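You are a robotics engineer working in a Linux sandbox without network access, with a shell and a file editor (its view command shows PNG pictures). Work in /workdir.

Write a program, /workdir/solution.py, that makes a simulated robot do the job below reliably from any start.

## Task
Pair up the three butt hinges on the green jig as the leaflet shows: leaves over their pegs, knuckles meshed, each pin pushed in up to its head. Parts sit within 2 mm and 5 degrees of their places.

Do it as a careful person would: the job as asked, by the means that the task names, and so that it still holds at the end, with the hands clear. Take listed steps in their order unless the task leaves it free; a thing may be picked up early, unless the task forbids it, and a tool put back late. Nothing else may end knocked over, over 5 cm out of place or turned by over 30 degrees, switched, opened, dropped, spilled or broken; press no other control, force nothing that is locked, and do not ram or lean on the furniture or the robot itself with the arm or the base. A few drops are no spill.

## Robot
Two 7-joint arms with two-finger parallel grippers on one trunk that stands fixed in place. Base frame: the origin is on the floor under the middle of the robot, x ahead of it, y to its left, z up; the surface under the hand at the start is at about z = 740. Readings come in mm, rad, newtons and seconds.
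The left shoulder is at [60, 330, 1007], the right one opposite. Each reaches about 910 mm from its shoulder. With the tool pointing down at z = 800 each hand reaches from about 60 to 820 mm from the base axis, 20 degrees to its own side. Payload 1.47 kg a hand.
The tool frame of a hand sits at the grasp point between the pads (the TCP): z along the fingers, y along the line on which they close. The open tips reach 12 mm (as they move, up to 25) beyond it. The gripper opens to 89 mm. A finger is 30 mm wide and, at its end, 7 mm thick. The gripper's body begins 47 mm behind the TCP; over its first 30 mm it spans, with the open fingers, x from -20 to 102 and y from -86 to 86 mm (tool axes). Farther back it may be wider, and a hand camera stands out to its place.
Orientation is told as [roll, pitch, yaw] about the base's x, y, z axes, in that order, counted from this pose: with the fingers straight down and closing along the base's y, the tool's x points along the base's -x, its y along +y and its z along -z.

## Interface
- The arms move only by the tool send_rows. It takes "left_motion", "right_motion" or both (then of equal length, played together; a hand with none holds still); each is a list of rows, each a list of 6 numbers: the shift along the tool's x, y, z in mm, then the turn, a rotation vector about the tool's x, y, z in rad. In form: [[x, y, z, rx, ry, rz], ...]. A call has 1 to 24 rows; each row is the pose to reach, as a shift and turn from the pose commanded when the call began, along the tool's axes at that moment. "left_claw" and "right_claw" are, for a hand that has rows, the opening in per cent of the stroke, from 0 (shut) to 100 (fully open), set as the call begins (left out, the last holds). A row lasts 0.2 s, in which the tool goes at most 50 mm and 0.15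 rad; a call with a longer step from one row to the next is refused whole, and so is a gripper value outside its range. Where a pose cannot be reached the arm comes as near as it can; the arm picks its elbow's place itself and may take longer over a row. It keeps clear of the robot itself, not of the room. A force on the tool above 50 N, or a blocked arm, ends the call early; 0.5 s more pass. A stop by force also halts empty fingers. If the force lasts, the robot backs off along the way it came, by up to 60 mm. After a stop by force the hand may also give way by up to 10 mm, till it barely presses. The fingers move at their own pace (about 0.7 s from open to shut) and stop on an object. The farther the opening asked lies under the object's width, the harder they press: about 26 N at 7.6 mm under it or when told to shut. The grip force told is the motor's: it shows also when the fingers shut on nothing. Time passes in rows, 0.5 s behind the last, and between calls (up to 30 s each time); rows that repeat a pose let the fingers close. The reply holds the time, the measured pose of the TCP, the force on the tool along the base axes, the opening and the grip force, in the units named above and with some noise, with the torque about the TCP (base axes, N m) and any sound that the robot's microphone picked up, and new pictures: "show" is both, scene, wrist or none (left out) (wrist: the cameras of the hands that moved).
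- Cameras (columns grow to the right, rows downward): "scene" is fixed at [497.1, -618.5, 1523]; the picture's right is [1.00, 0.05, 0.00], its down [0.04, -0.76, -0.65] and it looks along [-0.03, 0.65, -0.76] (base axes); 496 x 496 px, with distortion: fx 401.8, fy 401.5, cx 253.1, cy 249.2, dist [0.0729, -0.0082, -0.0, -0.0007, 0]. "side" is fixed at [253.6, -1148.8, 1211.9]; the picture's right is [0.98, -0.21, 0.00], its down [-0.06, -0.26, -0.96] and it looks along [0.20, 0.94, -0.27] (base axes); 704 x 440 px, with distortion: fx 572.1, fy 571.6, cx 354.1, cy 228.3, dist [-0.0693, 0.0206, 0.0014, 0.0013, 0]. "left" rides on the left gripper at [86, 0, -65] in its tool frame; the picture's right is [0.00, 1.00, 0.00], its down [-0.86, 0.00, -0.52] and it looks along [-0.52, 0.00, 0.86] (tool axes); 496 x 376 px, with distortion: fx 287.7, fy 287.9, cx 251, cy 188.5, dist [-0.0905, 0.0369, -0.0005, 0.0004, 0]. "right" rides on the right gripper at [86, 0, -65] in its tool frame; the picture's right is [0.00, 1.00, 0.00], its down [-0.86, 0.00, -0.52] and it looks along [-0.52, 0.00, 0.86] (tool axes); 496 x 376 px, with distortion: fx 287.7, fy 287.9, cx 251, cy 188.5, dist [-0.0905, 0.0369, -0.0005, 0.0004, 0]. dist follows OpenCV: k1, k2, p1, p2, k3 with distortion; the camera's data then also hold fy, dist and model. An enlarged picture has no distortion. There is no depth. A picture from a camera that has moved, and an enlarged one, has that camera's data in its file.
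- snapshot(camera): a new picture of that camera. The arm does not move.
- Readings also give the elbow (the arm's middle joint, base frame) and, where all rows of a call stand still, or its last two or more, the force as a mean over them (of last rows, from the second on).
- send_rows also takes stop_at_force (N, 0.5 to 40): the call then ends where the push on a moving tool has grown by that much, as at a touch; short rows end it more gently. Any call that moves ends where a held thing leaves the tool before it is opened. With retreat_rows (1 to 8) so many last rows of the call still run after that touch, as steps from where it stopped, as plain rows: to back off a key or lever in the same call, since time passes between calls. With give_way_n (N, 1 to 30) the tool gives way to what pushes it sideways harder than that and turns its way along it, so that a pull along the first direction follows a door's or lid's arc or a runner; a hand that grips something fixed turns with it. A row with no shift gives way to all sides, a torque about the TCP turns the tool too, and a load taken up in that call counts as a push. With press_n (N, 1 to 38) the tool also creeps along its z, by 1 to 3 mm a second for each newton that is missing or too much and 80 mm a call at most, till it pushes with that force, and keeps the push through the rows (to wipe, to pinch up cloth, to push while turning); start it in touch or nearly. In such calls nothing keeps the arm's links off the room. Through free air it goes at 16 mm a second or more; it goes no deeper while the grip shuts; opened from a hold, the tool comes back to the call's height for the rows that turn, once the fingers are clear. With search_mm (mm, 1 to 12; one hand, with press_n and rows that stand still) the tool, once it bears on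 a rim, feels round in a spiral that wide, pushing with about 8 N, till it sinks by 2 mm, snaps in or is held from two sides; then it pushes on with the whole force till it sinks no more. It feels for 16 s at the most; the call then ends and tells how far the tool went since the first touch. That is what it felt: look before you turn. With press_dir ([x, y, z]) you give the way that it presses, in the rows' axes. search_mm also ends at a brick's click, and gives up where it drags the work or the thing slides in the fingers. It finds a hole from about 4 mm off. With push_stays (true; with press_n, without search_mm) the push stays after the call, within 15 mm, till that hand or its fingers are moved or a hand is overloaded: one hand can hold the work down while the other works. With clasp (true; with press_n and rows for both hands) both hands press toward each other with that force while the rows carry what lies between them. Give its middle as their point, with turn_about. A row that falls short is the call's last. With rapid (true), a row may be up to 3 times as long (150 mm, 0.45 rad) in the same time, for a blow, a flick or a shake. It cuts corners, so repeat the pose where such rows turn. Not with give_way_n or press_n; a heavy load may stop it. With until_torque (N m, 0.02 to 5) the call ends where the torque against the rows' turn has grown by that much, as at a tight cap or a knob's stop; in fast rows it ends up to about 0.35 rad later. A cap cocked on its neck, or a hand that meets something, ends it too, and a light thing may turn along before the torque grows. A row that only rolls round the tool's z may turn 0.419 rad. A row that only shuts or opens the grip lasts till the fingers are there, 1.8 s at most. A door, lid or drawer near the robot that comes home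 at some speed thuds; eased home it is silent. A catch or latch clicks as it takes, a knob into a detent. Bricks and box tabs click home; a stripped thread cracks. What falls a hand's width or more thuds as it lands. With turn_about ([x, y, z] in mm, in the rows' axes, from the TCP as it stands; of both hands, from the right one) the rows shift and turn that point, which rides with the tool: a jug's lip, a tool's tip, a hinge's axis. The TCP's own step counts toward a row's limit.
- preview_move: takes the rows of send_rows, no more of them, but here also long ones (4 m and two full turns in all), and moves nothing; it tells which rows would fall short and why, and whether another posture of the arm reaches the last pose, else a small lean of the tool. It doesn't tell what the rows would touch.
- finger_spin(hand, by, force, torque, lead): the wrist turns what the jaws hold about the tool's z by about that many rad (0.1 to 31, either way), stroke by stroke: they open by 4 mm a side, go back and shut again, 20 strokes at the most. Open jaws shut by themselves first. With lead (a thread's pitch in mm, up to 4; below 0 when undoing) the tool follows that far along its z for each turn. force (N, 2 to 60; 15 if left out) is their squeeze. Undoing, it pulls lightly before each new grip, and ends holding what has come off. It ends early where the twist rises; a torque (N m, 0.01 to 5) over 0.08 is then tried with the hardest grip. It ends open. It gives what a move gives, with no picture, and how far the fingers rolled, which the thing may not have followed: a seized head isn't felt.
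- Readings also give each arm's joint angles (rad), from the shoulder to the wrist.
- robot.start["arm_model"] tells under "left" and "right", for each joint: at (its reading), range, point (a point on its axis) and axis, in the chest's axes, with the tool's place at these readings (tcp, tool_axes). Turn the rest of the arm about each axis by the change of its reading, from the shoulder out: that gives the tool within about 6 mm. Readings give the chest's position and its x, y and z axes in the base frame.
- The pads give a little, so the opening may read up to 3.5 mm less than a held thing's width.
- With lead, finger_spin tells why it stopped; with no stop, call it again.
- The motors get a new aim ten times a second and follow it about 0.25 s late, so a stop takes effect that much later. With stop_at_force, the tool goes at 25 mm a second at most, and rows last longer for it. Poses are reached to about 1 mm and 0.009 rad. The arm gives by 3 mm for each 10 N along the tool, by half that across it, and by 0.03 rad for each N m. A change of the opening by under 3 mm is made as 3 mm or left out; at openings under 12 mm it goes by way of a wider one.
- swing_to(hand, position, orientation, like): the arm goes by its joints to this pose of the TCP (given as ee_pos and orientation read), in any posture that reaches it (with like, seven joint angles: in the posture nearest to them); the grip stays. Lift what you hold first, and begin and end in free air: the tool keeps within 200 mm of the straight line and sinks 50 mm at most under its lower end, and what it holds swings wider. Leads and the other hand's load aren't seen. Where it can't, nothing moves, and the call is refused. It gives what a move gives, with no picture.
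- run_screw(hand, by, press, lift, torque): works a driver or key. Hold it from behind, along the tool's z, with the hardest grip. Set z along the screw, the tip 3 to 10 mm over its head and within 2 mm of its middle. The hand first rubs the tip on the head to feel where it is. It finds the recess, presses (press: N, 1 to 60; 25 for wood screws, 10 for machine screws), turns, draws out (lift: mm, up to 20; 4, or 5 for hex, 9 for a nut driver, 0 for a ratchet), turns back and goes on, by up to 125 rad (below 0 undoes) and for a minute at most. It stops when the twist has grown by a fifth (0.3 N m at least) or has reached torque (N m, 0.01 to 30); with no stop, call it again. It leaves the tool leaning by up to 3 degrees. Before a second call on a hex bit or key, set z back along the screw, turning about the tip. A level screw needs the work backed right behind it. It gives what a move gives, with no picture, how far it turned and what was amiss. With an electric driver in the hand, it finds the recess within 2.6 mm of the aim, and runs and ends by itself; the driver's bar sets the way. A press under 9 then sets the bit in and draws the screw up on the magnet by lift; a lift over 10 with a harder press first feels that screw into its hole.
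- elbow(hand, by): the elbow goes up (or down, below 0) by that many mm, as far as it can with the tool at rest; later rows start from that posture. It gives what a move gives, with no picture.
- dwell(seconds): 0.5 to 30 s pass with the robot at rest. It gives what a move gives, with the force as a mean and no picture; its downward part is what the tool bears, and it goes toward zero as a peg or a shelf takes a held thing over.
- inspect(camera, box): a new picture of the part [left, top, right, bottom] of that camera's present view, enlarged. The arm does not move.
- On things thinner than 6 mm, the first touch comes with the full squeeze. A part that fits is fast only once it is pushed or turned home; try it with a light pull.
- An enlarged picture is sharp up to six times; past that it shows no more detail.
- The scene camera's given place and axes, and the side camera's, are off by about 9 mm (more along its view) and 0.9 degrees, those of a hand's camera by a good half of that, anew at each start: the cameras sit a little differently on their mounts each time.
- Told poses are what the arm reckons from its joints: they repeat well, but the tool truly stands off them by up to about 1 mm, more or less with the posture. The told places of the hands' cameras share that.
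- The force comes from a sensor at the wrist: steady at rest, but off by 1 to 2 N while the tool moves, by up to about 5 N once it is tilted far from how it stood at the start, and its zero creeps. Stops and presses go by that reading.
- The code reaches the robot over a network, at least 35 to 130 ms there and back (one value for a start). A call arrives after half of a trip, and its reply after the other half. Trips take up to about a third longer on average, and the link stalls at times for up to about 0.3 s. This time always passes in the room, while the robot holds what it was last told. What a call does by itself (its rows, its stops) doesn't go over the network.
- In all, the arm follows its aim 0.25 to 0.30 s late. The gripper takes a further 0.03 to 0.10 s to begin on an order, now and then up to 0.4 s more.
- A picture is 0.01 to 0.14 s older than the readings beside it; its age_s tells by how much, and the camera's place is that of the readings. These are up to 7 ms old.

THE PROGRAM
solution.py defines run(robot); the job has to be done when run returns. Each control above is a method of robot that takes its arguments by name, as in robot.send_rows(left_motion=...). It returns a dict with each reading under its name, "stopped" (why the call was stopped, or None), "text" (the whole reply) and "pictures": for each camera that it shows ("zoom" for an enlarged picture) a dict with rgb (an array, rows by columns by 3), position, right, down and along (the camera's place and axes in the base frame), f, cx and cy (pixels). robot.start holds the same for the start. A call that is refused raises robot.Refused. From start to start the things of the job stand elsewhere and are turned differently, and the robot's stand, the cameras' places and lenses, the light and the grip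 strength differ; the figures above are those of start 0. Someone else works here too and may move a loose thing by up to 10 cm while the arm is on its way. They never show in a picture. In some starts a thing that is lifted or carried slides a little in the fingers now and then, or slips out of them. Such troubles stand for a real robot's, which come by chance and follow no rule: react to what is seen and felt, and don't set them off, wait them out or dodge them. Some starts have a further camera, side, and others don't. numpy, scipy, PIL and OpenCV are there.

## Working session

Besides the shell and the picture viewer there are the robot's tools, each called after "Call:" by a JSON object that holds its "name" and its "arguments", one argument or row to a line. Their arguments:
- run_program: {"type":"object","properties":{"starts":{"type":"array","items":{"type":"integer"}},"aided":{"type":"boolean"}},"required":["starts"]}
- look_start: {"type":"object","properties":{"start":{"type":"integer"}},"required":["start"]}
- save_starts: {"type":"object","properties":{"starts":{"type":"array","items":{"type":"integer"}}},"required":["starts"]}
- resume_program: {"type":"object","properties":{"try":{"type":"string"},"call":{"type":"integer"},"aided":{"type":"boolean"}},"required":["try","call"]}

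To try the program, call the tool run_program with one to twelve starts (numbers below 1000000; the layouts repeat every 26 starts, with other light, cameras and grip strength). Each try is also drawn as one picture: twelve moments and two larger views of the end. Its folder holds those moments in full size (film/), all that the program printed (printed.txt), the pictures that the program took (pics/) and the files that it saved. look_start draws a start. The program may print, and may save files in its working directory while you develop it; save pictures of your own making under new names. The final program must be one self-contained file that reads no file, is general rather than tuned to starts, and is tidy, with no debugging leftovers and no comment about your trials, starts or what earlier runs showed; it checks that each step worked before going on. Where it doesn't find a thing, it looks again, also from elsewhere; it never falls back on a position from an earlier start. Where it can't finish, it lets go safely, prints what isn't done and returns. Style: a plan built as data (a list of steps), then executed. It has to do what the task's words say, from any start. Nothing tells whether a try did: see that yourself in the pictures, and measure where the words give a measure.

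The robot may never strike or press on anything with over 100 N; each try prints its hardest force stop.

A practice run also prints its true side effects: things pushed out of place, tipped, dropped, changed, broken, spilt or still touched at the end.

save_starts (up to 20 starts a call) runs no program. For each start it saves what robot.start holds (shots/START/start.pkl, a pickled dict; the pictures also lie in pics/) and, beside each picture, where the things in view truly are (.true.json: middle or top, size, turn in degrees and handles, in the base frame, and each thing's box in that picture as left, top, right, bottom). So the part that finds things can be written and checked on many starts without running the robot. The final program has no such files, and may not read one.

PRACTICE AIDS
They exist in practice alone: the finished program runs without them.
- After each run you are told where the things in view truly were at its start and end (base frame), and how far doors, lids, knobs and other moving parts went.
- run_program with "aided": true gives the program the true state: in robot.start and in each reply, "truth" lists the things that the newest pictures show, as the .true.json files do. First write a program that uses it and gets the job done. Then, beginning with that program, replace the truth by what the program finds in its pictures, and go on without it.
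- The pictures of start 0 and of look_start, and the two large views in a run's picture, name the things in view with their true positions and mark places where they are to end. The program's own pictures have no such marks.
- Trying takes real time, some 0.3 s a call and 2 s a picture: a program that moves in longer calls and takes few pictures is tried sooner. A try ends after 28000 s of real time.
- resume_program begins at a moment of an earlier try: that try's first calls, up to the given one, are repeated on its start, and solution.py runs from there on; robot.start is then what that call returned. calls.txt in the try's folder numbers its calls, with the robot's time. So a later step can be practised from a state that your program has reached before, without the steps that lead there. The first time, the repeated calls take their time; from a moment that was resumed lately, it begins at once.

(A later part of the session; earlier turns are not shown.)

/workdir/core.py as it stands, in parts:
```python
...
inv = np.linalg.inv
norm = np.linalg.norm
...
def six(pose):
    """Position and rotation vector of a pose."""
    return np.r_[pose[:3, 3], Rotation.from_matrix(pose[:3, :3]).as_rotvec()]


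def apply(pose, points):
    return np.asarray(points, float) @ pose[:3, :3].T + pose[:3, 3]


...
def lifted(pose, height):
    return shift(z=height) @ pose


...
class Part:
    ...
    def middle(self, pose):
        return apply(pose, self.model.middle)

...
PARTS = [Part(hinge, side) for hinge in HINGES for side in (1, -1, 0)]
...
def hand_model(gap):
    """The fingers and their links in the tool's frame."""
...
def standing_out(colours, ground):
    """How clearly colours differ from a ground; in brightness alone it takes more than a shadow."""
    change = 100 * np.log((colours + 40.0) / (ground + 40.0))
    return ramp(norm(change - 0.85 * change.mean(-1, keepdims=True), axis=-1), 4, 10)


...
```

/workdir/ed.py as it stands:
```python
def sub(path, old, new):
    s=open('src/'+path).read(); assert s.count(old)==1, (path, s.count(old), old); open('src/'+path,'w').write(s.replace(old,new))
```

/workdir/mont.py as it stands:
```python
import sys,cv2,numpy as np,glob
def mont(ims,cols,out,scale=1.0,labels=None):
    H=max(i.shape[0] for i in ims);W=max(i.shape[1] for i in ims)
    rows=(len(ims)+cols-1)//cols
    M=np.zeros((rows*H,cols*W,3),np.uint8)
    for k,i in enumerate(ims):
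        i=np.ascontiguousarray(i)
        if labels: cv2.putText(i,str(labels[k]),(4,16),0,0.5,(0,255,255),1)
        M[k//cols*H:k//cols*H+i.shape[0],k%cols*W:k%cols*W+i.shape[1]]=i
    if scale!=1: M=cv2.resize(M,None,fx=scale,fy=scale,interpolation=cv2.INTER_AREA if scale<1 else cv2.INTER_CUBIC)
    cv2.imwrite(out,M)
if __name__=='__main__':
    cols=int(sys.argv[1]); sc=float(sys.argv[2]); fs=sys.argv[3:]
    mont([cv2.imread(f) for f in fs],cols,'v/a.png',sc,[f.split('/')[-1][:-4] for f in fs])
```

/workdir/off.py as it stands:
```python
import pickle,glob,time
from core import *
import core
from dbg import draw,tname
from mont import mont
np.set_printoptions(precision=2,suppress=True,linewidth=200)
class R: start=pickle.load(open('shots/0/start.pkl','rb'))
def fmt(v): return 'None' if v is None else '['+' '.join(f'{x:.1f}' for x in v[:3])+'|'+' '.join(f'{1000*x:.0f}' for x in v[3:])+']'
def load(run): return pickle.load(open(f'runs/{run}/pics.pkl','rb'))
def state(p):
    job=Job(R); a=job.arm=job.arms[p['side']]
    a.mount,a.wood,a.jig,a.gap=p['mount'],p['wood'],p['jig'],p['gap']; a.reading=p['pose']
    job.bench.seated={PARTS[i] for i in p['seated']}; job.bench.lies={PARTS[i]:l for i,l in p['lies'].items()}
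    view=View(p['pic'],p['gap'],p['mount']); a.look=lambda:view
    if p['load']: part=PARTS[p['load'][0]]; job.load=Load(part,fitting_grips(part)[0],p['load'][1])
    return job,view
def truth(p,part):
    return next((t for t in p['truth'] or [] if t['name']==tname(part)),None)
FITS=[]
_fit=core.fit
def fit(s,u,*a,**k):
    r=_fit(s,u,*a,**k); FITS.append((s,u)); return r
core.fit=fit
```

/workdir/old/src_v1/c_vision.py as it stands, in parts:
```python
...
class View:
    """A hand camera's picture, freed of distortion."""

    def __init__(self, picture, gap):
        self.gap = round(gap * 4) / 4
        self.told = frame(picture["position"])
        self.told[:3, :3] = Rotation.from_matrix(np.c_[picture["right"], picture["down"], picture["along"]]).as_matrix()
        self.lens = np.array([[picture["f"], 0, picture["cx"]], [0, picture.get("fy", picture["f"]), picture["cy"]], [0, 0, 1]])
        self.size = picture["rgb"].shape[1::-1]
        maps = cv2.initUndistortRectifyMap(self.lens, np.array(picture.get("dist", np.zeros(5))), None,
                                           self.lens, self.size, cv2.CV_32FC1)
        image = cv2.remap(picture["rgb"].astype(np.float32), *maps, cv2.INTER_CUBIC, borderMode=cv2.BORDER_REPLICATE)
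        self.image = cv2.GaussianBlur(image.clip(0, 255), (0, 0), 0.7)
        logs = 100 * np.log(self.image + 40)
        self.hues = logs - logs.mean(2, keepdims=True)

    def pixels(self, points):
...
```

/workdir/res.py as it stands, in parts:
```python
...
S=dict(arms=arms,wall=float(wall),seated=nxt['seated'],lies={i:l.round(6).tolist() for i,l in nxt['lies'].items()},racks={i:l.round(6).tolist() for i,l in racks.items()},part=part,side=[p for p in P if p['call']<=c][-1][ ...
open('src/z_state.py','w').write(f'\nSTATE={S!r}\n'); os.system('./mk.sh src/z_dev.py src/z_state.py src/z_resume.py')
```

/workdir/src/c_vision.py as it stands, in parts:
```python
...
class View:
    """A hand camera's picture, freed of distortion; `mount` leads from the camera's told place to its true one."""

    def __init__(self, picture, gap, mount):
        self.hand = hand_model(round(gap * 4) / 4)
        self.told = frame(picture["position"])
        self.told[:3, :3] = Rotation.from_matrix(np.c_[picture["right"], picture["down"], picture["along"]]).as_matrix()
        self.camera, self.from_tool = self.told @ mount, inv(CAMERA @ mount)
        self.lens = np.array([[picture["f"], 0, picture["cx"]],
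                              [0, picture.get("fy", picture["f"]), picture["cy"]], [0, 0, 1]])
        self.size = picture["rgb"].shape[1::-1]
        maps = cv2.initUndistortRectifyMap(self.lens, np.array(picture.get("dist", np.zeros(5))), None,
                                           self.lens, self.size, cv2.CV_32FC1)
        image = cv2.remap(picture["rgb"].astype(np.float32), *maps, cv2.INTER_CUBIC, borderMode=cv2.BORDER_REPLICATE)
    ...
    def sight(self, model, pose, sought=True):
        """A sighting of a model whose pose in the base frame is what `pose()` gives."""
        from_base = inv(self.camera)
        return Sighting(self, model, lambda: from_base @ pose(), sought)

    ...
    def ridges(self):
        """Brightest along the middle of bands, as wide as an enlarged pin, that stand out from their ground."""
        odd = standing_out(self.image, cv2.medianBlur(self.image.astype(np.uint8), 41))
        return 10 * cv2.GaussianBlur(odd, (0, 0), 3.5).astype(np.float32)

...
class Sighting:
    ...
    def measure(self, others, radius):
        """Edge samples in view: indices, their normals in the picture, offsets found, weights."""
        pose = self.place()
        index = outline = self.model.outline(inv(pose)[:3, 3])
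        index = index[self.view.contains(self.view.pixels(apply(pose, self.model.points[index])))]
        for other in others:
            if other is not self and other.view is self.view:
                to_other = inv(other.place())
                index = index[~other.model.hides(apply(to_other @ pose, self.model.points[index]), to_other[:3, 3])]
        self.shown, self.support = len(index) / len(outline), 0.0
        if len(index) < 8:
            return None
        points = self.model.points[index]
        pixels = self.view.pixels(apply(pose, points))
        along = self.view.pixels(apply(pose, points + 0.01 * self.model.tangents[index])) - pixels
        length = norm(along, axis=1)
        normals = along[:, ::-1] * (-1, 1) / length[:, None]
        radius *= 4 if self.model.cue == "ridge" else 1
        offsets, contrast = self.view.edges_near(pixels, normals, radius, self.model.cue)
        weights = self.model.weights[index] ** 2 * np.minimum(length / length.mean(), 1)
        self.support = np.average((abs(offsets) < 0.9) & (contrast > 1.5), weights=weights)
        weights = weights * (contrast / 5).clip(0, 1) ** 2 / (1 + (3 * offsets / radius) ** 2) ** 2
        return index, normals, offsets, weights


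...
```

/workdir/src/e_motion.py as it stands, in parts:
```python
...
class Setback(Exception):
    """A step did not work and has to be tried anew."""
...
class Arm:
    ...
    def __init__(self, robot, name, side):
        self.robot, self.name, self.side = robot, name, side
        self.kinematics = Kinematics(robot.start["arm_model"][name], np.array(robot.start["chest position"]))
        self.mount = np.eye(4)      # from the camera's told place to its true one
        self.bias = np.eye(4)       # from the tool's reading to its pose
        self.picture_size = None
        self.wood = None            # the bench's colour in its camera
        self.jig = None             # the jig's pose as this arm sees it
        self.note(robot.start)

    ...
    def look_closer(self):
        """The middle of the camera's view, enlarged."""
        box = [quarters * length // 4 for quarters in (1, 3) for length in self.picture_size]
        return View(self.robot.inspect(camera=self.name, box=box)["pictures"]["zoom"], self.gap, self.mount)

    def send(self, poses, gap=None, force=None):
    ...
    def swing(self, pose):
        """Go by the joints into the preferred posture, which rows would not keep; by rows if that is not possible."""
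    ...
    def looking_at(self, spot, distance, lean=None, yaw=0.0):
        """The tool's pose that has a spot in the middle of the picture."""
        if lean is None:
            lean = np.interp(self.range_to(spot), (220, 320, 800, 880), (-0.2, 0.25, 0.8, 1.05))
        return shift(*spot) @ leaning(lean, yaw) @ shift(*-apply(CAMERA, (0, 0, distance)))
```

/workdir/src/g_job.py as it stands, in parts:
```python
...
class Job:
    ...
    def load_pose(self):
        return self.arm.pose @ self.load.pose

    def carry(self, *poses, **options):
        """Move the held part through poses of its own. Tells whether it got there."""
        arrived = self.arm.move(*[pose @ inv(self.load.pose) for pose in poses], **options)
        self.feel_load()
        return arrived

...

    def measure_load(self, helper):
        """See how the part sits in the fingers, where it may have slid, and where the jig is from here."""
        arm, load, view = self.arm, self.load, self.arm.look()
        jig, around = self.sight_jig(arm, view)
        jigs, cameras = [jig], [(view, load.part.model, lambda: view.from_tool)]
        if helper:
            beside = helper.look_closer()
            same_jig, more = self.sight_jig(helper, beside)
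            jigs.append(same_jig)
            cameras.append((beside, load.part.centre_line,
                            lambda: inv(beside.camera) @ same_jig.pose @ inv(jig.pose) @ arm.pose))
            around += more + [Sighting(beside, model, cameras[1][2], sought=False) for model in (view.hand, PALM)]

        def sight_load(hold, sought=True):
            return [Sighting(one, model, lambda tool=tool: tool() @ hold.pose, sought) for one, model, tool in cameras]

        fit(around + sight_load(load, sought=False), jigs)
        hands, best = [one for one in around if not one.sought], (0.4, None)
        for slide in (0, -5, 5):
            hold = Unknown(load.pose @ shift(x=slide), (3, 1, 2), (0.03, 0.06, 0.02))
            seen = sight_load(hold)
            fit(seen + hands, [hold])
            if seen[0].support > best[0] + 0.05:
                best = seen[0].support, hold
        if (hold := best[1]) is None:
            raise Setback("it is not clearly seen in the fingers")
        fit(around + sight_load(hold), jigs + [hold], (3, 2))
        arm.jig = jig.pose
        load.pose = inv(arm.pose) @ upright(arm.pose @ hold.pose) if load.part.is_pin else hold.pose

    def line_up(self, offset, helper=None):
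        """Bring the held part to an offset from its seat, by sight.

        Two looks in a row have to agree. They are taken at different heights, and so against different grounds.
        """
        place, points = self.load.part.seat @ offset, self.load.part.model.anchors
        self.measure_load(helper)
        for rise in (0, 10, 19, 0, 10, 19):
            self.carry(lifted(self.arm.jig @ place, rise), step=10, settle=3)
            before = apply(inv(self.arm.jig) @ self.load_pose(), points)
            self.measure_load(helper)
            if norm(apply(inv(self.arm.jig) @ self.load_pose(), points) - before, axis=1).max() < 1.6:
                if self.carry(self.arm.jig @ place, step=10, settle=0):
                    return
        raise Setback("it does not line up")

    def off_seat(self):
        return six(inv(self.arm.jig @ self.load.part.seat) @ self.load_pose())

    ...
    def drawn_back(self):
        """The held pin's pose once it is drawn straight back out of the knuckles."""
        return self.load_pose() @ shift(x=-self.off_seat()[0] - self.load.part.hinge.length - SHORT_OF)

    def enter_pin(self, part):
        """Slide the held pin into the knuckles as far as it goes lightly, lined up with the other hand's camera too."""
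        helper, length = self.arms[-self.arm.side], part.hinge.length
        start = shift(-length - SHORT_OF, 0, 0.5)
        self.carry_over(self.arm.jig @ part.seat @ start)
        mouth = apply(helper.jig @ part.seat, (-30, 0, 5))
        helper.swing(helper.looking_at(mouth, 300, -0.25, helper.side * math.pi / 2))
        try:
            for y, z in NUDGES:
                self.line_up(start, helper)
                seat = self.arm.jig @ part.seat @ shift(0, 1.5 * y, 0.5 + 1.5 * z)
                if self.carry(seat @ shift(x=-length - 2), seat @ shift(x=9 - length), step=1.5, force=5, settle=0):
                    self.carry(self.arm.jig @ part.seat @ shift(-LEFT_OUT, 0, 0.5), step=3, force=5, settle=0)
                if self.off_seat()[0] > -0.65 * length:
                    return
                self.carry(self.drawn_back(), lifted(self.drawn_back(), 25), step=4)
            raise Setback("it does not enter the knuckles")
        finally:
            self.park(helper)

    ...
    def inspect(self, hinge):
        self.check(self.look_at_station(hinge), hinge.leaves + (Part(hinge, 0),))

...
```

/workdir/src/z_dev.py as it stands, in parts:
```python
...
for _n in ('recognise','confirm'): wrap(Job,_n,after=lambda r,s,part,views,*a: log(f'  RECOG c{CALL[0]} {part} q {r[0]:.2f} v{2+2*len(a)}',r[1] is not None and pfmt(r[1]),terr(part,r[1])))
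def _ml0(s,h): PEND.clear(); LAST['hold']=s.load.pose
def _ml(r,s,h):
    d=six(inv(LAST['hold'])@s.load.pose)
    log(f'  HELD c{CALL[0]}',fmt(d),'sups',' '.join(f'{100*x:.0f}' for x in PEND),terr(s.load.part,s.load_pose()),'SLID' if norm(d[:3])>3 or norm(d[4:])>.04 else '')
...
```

```bash
cd /workdir; cat > t28.py <<'E'
from off import *
import sys
run=sys.argv[1]; P=load(run); ims=[]
for c in map(int,sys.argv[2:]):
    p=next(p for p in P if p['call']==c); job,v=state(p)
    s=np.s_[120:290,110:360]
    odd=standing_out(v.image, cv2.medianBlur(v.image.astype(np.uint8), 41))
    g=lambda a:(255*a.clip(0,1)).astype('uint8')[...,None].repeat(3,2)[s]
    ims+=[v.image[...,::-1].astype('uint8')[s],g(odd),g(v.ridges/10)]
mont([cv2.resize(i,None,fx=2,fy=2) for i in ims],3,'v/a.png',1)
E
python t28.py 048_start59 33 36 39 42
```

```text
(no output)
```

View /workdir/v/a.png

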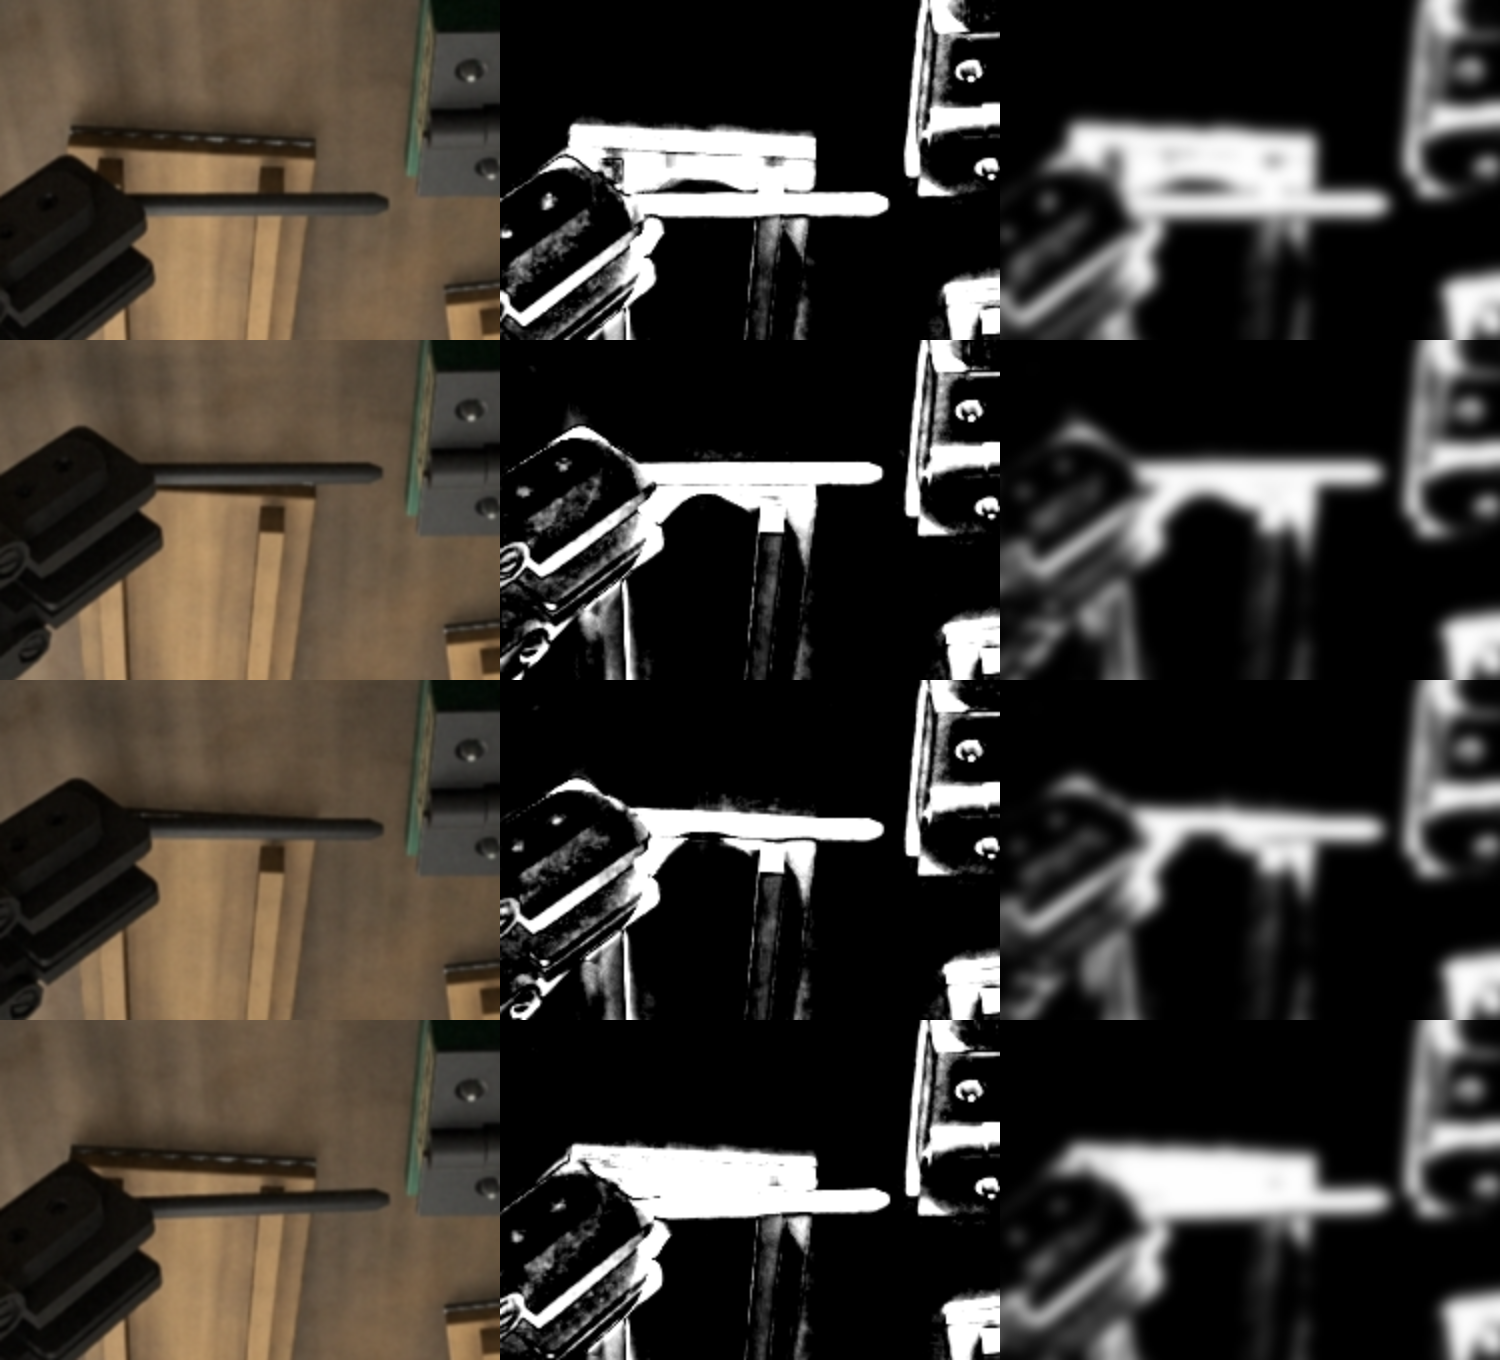

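```bash
cd /workdir; cat > t28.py <<'E'
from off import *
import sys
ims=[]
for arg in sys.argv[1:]:
    run,c0,c=arg.split(':'); P=load(run)
    v0,v=(state(next(p for p in P if p['call']==int(k)))[1] for k in (c0,c))
    s=np.s_[120:260,110:360]
    odd=standing_out(v.image, cv2.medianBlur(v.image.astype(np.uint8), 41)); new=standing_out(v.image,v0.image)
    g=lambda a:(255*a.clip(0,1)).astype('uint8')[...,None].repeat(3,2)[s]
    ims+=[v.image[...,::-1].astype('uint8')[s],g(odd),g(new),g(np.minimum(odd,new))]
    print(np.median(v.image/v0.image),norm((v.told-v0.told)[:3,3]))
mont([cv2.resize(i,None,fx=1.5,fy=1.5) for i in ims],4,'v/a.png',1)
E
grep -h "HELD" runs/029_start1/dev.txt | sed -n '17,19p' | cut -c1-60;  grep -h "HELD" runs/029_start9/dev.txt | cut -c1-60 | sed -n '5,6p;11,12p;17,19p'; python t28.py 048_start59:33:36 048_start59:33:39 029_start1:326:329 029_start9:310:313
```

```text
  HELD c326 [-0.3 -0.8 1.0|-12 57 16] sups 60 56 55 truth-es
  HELD c329 [0.2 -0.0 0.1|-1 -46 -2] sups 82 71 68 truth-est
  HELD c332 [-0.0 -0.0 -0.1|-3 -1 0] sups 81 73 71 truth-est
  HELD c101 [1.2 -0.1 -0.5|4 10 -2] sups 83 85 79 truth-est 
  HELD c104 [-0.1 -0.2 -0.3|4 -4 3] sups 91 86 82 truth-est 
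  HELD c198 [-0.2 0.1 0.1|1 3 9] sups 96 92 89 truth-est [ 1
  HELD c201 [-0.1 -0.1 -0.3|3 -3 3] sups 97 92 91 truth-est 
  HELD c310 [-0.5 0.2 -1.5|6 -5 4] sups 55 45 56 truth-est [
  HELD c313 [0.4 -0.1 3.2|1 17 2] sups 81 75 72 truth-est [ 
  HELD c316 [0.1 -0.0 0.8|4 10 -0] sups 76 71 73 truth-est [
0.9803952 0.09999999999999432
0.89535916 0.09999999999999432
0.98624766 0.42426406871189437
1.0143046 0.2828427124745828
```

View /workdir/v/a.png

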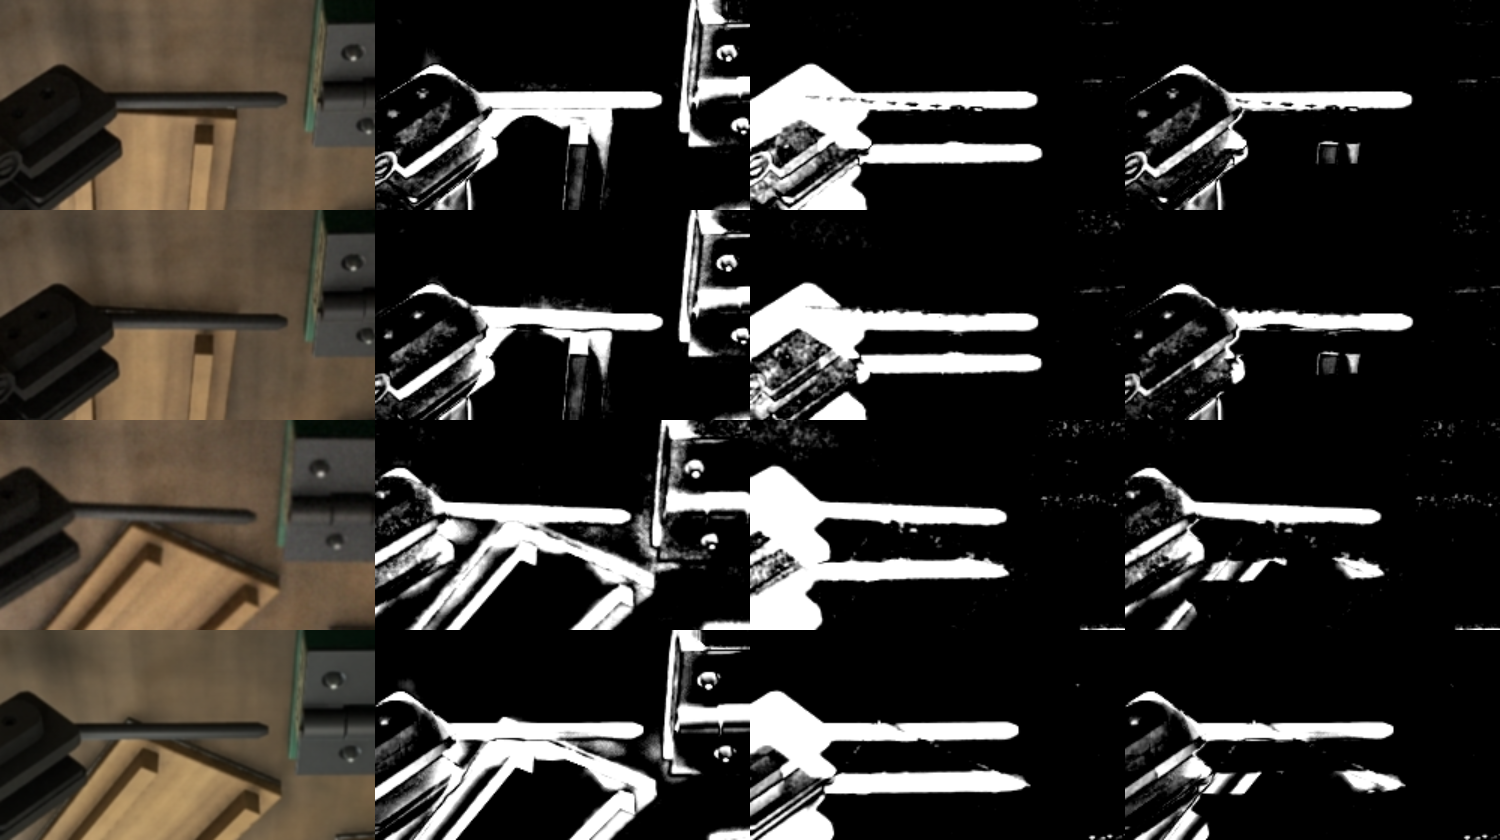

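```bash
cd /workdir; python - <<'E'
from ed import sub
sub('c_vision.py','''    """A hand camera's picture, freed of distortion; `mount` leads from the camera's told place to its true one."""

    def __init__(self, picture, gap, mount):
        self.hand = hand_model(round(gap * 4) / 4)
''','''    """A hand camera's picture, freed of distortion.

    `mount` leads from the camera's told place to its true one; `backdrop` is an earlier view from the same place.
    """

    def __init__(self, picture, gap, mount, backdrop=None):
        self.hand, self.backdrop = hand_model(round(gap * 4) / 4), backdrop
''')
sub('c_vision.py','''        """Brightest along the middle of bands, as wide as an enlarged pin, that stand out from their ground."""
        odd = standing_out(self.image, cv2.medianBlur(self.image.astype(np.uint8), 41))
''','''        """Brightest along the middle of bands, as wide as an enlarged pin, that are new since the backdrop."""
        around = cv2.medianBlur(self.image.astype(np.uint8), 41)
        before = self.backdrop.image * np.median((self.image + 1) / (self.backdrop.image + 1))
        odd = np.minimum(standing_out(self.image, around), standing_out(self.image, before))
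''')
sub('c_vision.py','radius *= 4 if','radius *= 3 if')
sub('e_motion.py','''        return View(self.robot.inspect(camera=self.name, box=box)["pictures"]["zoom"], self.gap, self.mount)
''','''        picture = self.robot.inspect(camera=self.name, box=box)["pictures"]["zoom"]
        return View(picture, self.gap, self.mount, self.backdrop)

    def watch(self, spot):
        """Turn the camera on a spot from the side, and keep its view as the backdrop of what comes there."""
        self.swing(self.looking_at(spot, 300, -0.25, self.side * math.pi / 2))
        self.backdrop = None
        self.backdrop = self.look_closer()
''')
sub('e_motion.py','''        self.picture_size = None
''','''        self.picture_size = self.backdrop = None
''')
sub('g_job.py','''        mouth = apply(helper.jig @ part.seat, (-30, 0, 5))
        helper.swing(helper.looking_at(mouth, 300, -0.25, helper.side * math.pi / 2))
        try:
''','''        try:
            helper.watch(apply(helper.jig @ part.seat, (-30, 0, 5)))
''')
sub('g_job.py','self.carry(self.drawn_back(), lifted(self.drawn_back(), 25), step=4)','self.carry(self.drawn_back(), step=4)')
sub('g_job.py','def measure_load(self, helper):','def measure_load(self, helper=None):')
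s=open('src/g_job.py').read()
a=s.index('    def line_up('); b=s.index('    def off_seat(')
s=s[:a]+'''    def line_up(self, offset, helper=None):
        """Bring the held part to an offset from its seat, by sight."""
        place = self.load.part.seat @ offset
        self.measure_load()
        for _ in range(4):
            self.carry(self.arm.jig @ place, step=10, settle=3)
            self.measure_load(helper)
            error = six(inv(self.arm.jig @ place) @ self.load_pose())
            if norm(error[:3]) < 2 and norm(error[3:]) < 0.025:
                return
        raise Setback("it does not line up")

'''+s[b:]
open('src/g_job.py','w').write(s)
sub('z_dev.py','def _ml0(s,h):','def _ml0(s,h=None):'); sub('z_dev.py','def _ml(r,s,h):','def _ml(r,s,h=None):')
E
./mk.sh; cat > t29.py <<'E'
# replay of held-pin measurements with the backdrop
from off import *
import sys,os,multiprocessing as mp
cv2.setNumThreads(1)
def one(run):
    P=load(run); out=[]; first=None
    for i,p in enumerate(P[:-1]):
        if p['who']=='grasp': first=None
        if p['who']!='measure_load' or not p['load'] or not PARTS[p['load'][0]].is_pin or P[i+1]['who']!='measure_load' or P[i+1]['side']==p['side'] or 'zoom' in p or p['call']+1!=P[i+1]['call']: continue
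        FITS.clear(); q=P[i+1]; job,v=state(p); h=job.arms[q['side']]; h.mount,h.jig=q['mount'],q['jig']; part=job.load.part
        tipz=lambda d:(d[2],d[2]-part.hinge.length*d[4])
        if first is None:
            first=View(q['pic'],q['gap'],q['mount']); hold0=job.load.pose; n=0
            try: job.measure_load(); own=job.load.pose
            except Setback: own=hold0
            continue
        n+=1
        if n>1: continue
        job.load.pose=own; h.look_closer=lambda:View(q['pic'],q['gap'],q['mount'],first)
        try: job.measure_load(h)
        except Setback: out.append((run,p['call'],str(part),'FAIL')); continue
        s=FITS[-1][0]; t=truth(p,part); e=np.array(t['centre'])-part.middle(job.load_pose()) if t else np.zeros(3)
        d0,d1=six(inv(hold0)@job.load.pose),six(inv(own)@job.load.pose)
        out.append((run,p['call'],str(part),np.r_[s[-2].support,s[-1].support,d0[0],tipz(d0),d1[0],tipz(d1),e[2]]))
    return out
runs=[r for r in sorted(os.listdir('runs')) if os.path.exists(f'runs/{r}/pics.pkl') and r[:3]>='029']
with mp.Pool(2,maxtasksperchild=1) as p: R=sum(p.map(one,runs,1),[])
print('own ridge | x head tip vs grasp | x head tip vs own | truth z')
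A=np.array([r[3] for r in R if not isinstance(r[3],str)]); print(len(R),len(A)); print(np.percentile(A,(0,5,25,50,75,95,100),axis=0))
for r in R:
    if isinstance(r[3],str) or r[3][1]<0.6 or abs(r[3][3:5]).max()>1.5 or abs(r[3][6:8]).max()>1.5 or abs(r[3][8])>1.5 or r[0][:3] in('045','048'): print(*r)
E
time python t29.py
```

```text
own ridge | x head tip vs grasp | x head tip vs own | truth z
72 72
[[ 0.58  0.92 -0.54 -3.85 -6.84 -0.68 -3.65 -6.76 -2.51]
 [ 0.64  1.   -0.3  -2.39 -3.09 -0.23 -1.81 -2.22 -1.16]
 [ 0.76  1.   -0.04 -1.08 -1.07 -0.05 -0.33 -1.39 -0.49]
 [ 0.85  1.    0.19 -0.4  -0.47  0.05  0.5  -0.68 -0.  ]
 [ 0.9   1.    0.43  0.12  0.21  0.19  1.12  0.35  0.6 ]
 [ 0.94  1.    1.06  1.15  1.1   0.48  1.97  2.6   1.37]
 [ 0.95  1.    1.68  1.82  1.81  1.15  2.11  3.71  2.42]]
029_start1 119 steel pin [ 0.67  1.    0.49  1.82  1.81  0.03  2.01  2.8  -2.05]
029_start10 200 brass pin [ 0.7   1.    0.11 -0.34 -0.12  0.18  0.97  3.71  0.59]
029_start10 296 black pin [ 0.87  1.   -0.07  0.04  0.18  0.42  0.95 -1.93 -0.35]
029_start3 103 steel pin [0.82 1.   0.52 1.07 1.27 0.2  1.25 1.59 0.18]
029_start3 219 brass pin [ 0.91  1.    0.03  0.87  1.07  0.32  1.95 -0.21 -0.89]
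029_start5 200 brass pin [ 0.71  1.    0.4   0.6  -2.16  0.3   1.68 -1.77 -0.47]
029_start5 296 black pin [ 0.9   1.    0.07 -0.15 -2.7   0.24  1.73 -1.16 -0.48]
029_start9 103 steel pin [ 0.84  1.    1.02 -1.53 -2.26 -0.2  -1.29 -1.7   0.28]
029_start9 200 brass pin [ 0.95  1.   -0.34 -0.54 -0.37  0.1   0.55 -1.88  0.11]
029_start9 312 black pin [ 0.84  1.   -0.13  1.16  0.45  0.31  2.11 -1.1  -0.8 ]
030_start0 128 steel pin [ 0.67  1.    0.43 -0.57 -0.75  0.81 -0.69 -1.79  0.78]
030_start0 247 brass pin [ 0.93  1.   -0.54 -2.25 -1.79 -0.2  -1.17 -1.78  1.34]
030_start11 296 brass pin [ 0.65  1.    0.44  1.12  0.41  0.13  1.99  1.92 -0.89]
030_start11 395 black pin [ 0.89  1.   -0.16 -1.28 -1.77 -0.04 -0.03 -1.97  1.36]
030_start11 421 black pin [ 0.85  1.   -0.34  0.18 -0.09  0.05  1.03 -1.56 -0.52]
030_start12 250 brass pin [ 0.86  1.    0.21 -2.06 -0.59 -0.04 -1.04 -1.3   1.43]
035_start4 147 steel pin [ 0.73  1.    0.32 -2.69 -0.57  0.84 -2.56 -0.02  1.24]
035_start6 205 steel pin [ 0.6   1.    0.3  -2.17 -1.5  -0.15 -2.01 -0.81  0.46]
035_start6 347 brass pin [ 0.86  1.   -0.28 -1.69 -0.2   0.08 -0.31  0.65  0.82]
035_start6 504 black pin [ 0.83  1.   -0.03 -1.45 -1.03 -0.03 -0.22 -2.16  0.11]
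039_start31 155 steel pin [ 0.62  1.    0.96  0.85 -3.56 -0.16  1.15 -1.99 -2.51]
039_start31 389 brass pin [ 0.84  1.    0.39 -1.08 -4.56 -0.06 -0.3  -1.8  -1.21]
039_start34 189 steel pin [ 0.83  1.    0.88 -1.56 -1.18 -0.23 -1.3  -0.32  1.02]
039_start36 716 black pin [ 0.88  1.    0.13 -0.46 -0.64  0.14  0.12 -2.23  0.82]
040_start29 337 brass pin [ 0.89  1.    0.56 -2.56 -0.52 -0.07 -1.48 -0.67  1.1 ]
040_start34 157 steel pin [ 0.85  1.    1.06 -1.54 -2.01 -0.18 -1.27 -1.24  0.85]
040_start34 496 black pin [ 0.83  1.    0.39  1.15  1.28  0.54  1.89 -0.08 -1.15]
040_start35 349 brass pin [ 0.89  1.   -0.2   0.99  1.13  0.09  2.03  3.52 -0.71]
044_start28 168 steel pin [ 0.58  0.95  0.41  1.22  0.52  0.21  1.45  1.64 -0.3 ]
044_start28 300 brass pin [ 0.83  1.   -0.04 -0.92  0.56  0.15  0.27  3.11 -0.51]
044_start28 433 black pin [ 0.92  1.   -0.18  0.53  0.63  0.19  1.78 -0.42 -0.85]
044_start30 138 steel pin [ 0.64  1.    1.68 -0.44 -1.63  1.15 -0.07 -1.42  1.68]
044_start30 260 brass pin [ 0.67  1.   -0.27 -3.85 -4.66 -0.47 -3.65 -4.46  2.42]
044_start30 410 black pin [ 0.89  1.    1.26 -2.57 -2.58  0.35 -2.08 -0.21 -0.42]
044_start33 461 black pin [ 0.88  1.   -0.    0.79 -0.86  0.2   1.71 -2.21 -0.34]
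045_start57 176 steel pin [ 0.91  1.    0.18 -1.08 -0.54 -0.24 -0.76  0.73  0.21]
045_start57 272 brass pin [ 0.86  1.   -0.01  0.03  0.31 -0.09  1.11  2.45 -0.4 ]
045_start57 389 black pin [ 0.87  1.    0.16 -0.62 -0.62  0.33  0.49 -1.14 -0.52]
045_start59 231 steel pin [ 0.64  1.   -0.11 -1.59 -0.45 -0.68 -1.65 -0.88 -0.78]
045_start59 327 brass pin [ 0.85  1.   -0.06  0.06  0.22 -0.01  1.68  2.05  0.47]
045_start59 447 black pin [ 0.92  1.    0.19  0.01  0.68  0.05  0.76  0.41 -0.39]
045_start59 503 black pin [ 0.95  1.    0.19  0.12 -0.17  0.14  1.39 -0.37 -0.51]
045_start59 584 black pin [ 0.91  0.92  0.47 -0.71 -6.84  0.29  0.77 -6.76  0.02]
048_start59 35 black pin [ 0.9   1.    0.09 -0.23 -0.26  0.12  1.03 -1.03 -0.15]
048_start59 85 black pin [ 0.91  1.   -0.12 -0.57 -1.71  0.1   0.69 -2.53  0.51]
048_start59 135 black pin [ 0.94  1.   -0.09 -1.27 -0.14 -0.   -0.06 -0.69  1.03]
048_start59 207 black pin [ 0.9   1.   -0.1  -1.52 -1.34  0.01 -0.07 -1.46  0.67]
048_start59 257 black pin [ 0.91  1.   -0.08 -0.48 -0.82  0.06  0.73 -1.25  0.98]
048_start59 307 black pin [ 0.93  0.97  0.25 -0.85  0.57  0.03  0.51  0.5   0.51]
048_start59 357 black pin [ 0.89  1.    0.28  0.48  0.71  0.19  1.46 -1.3  -0.35]
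real	0m45.286s
user	1m20.025s
sys	0m3.315s
```

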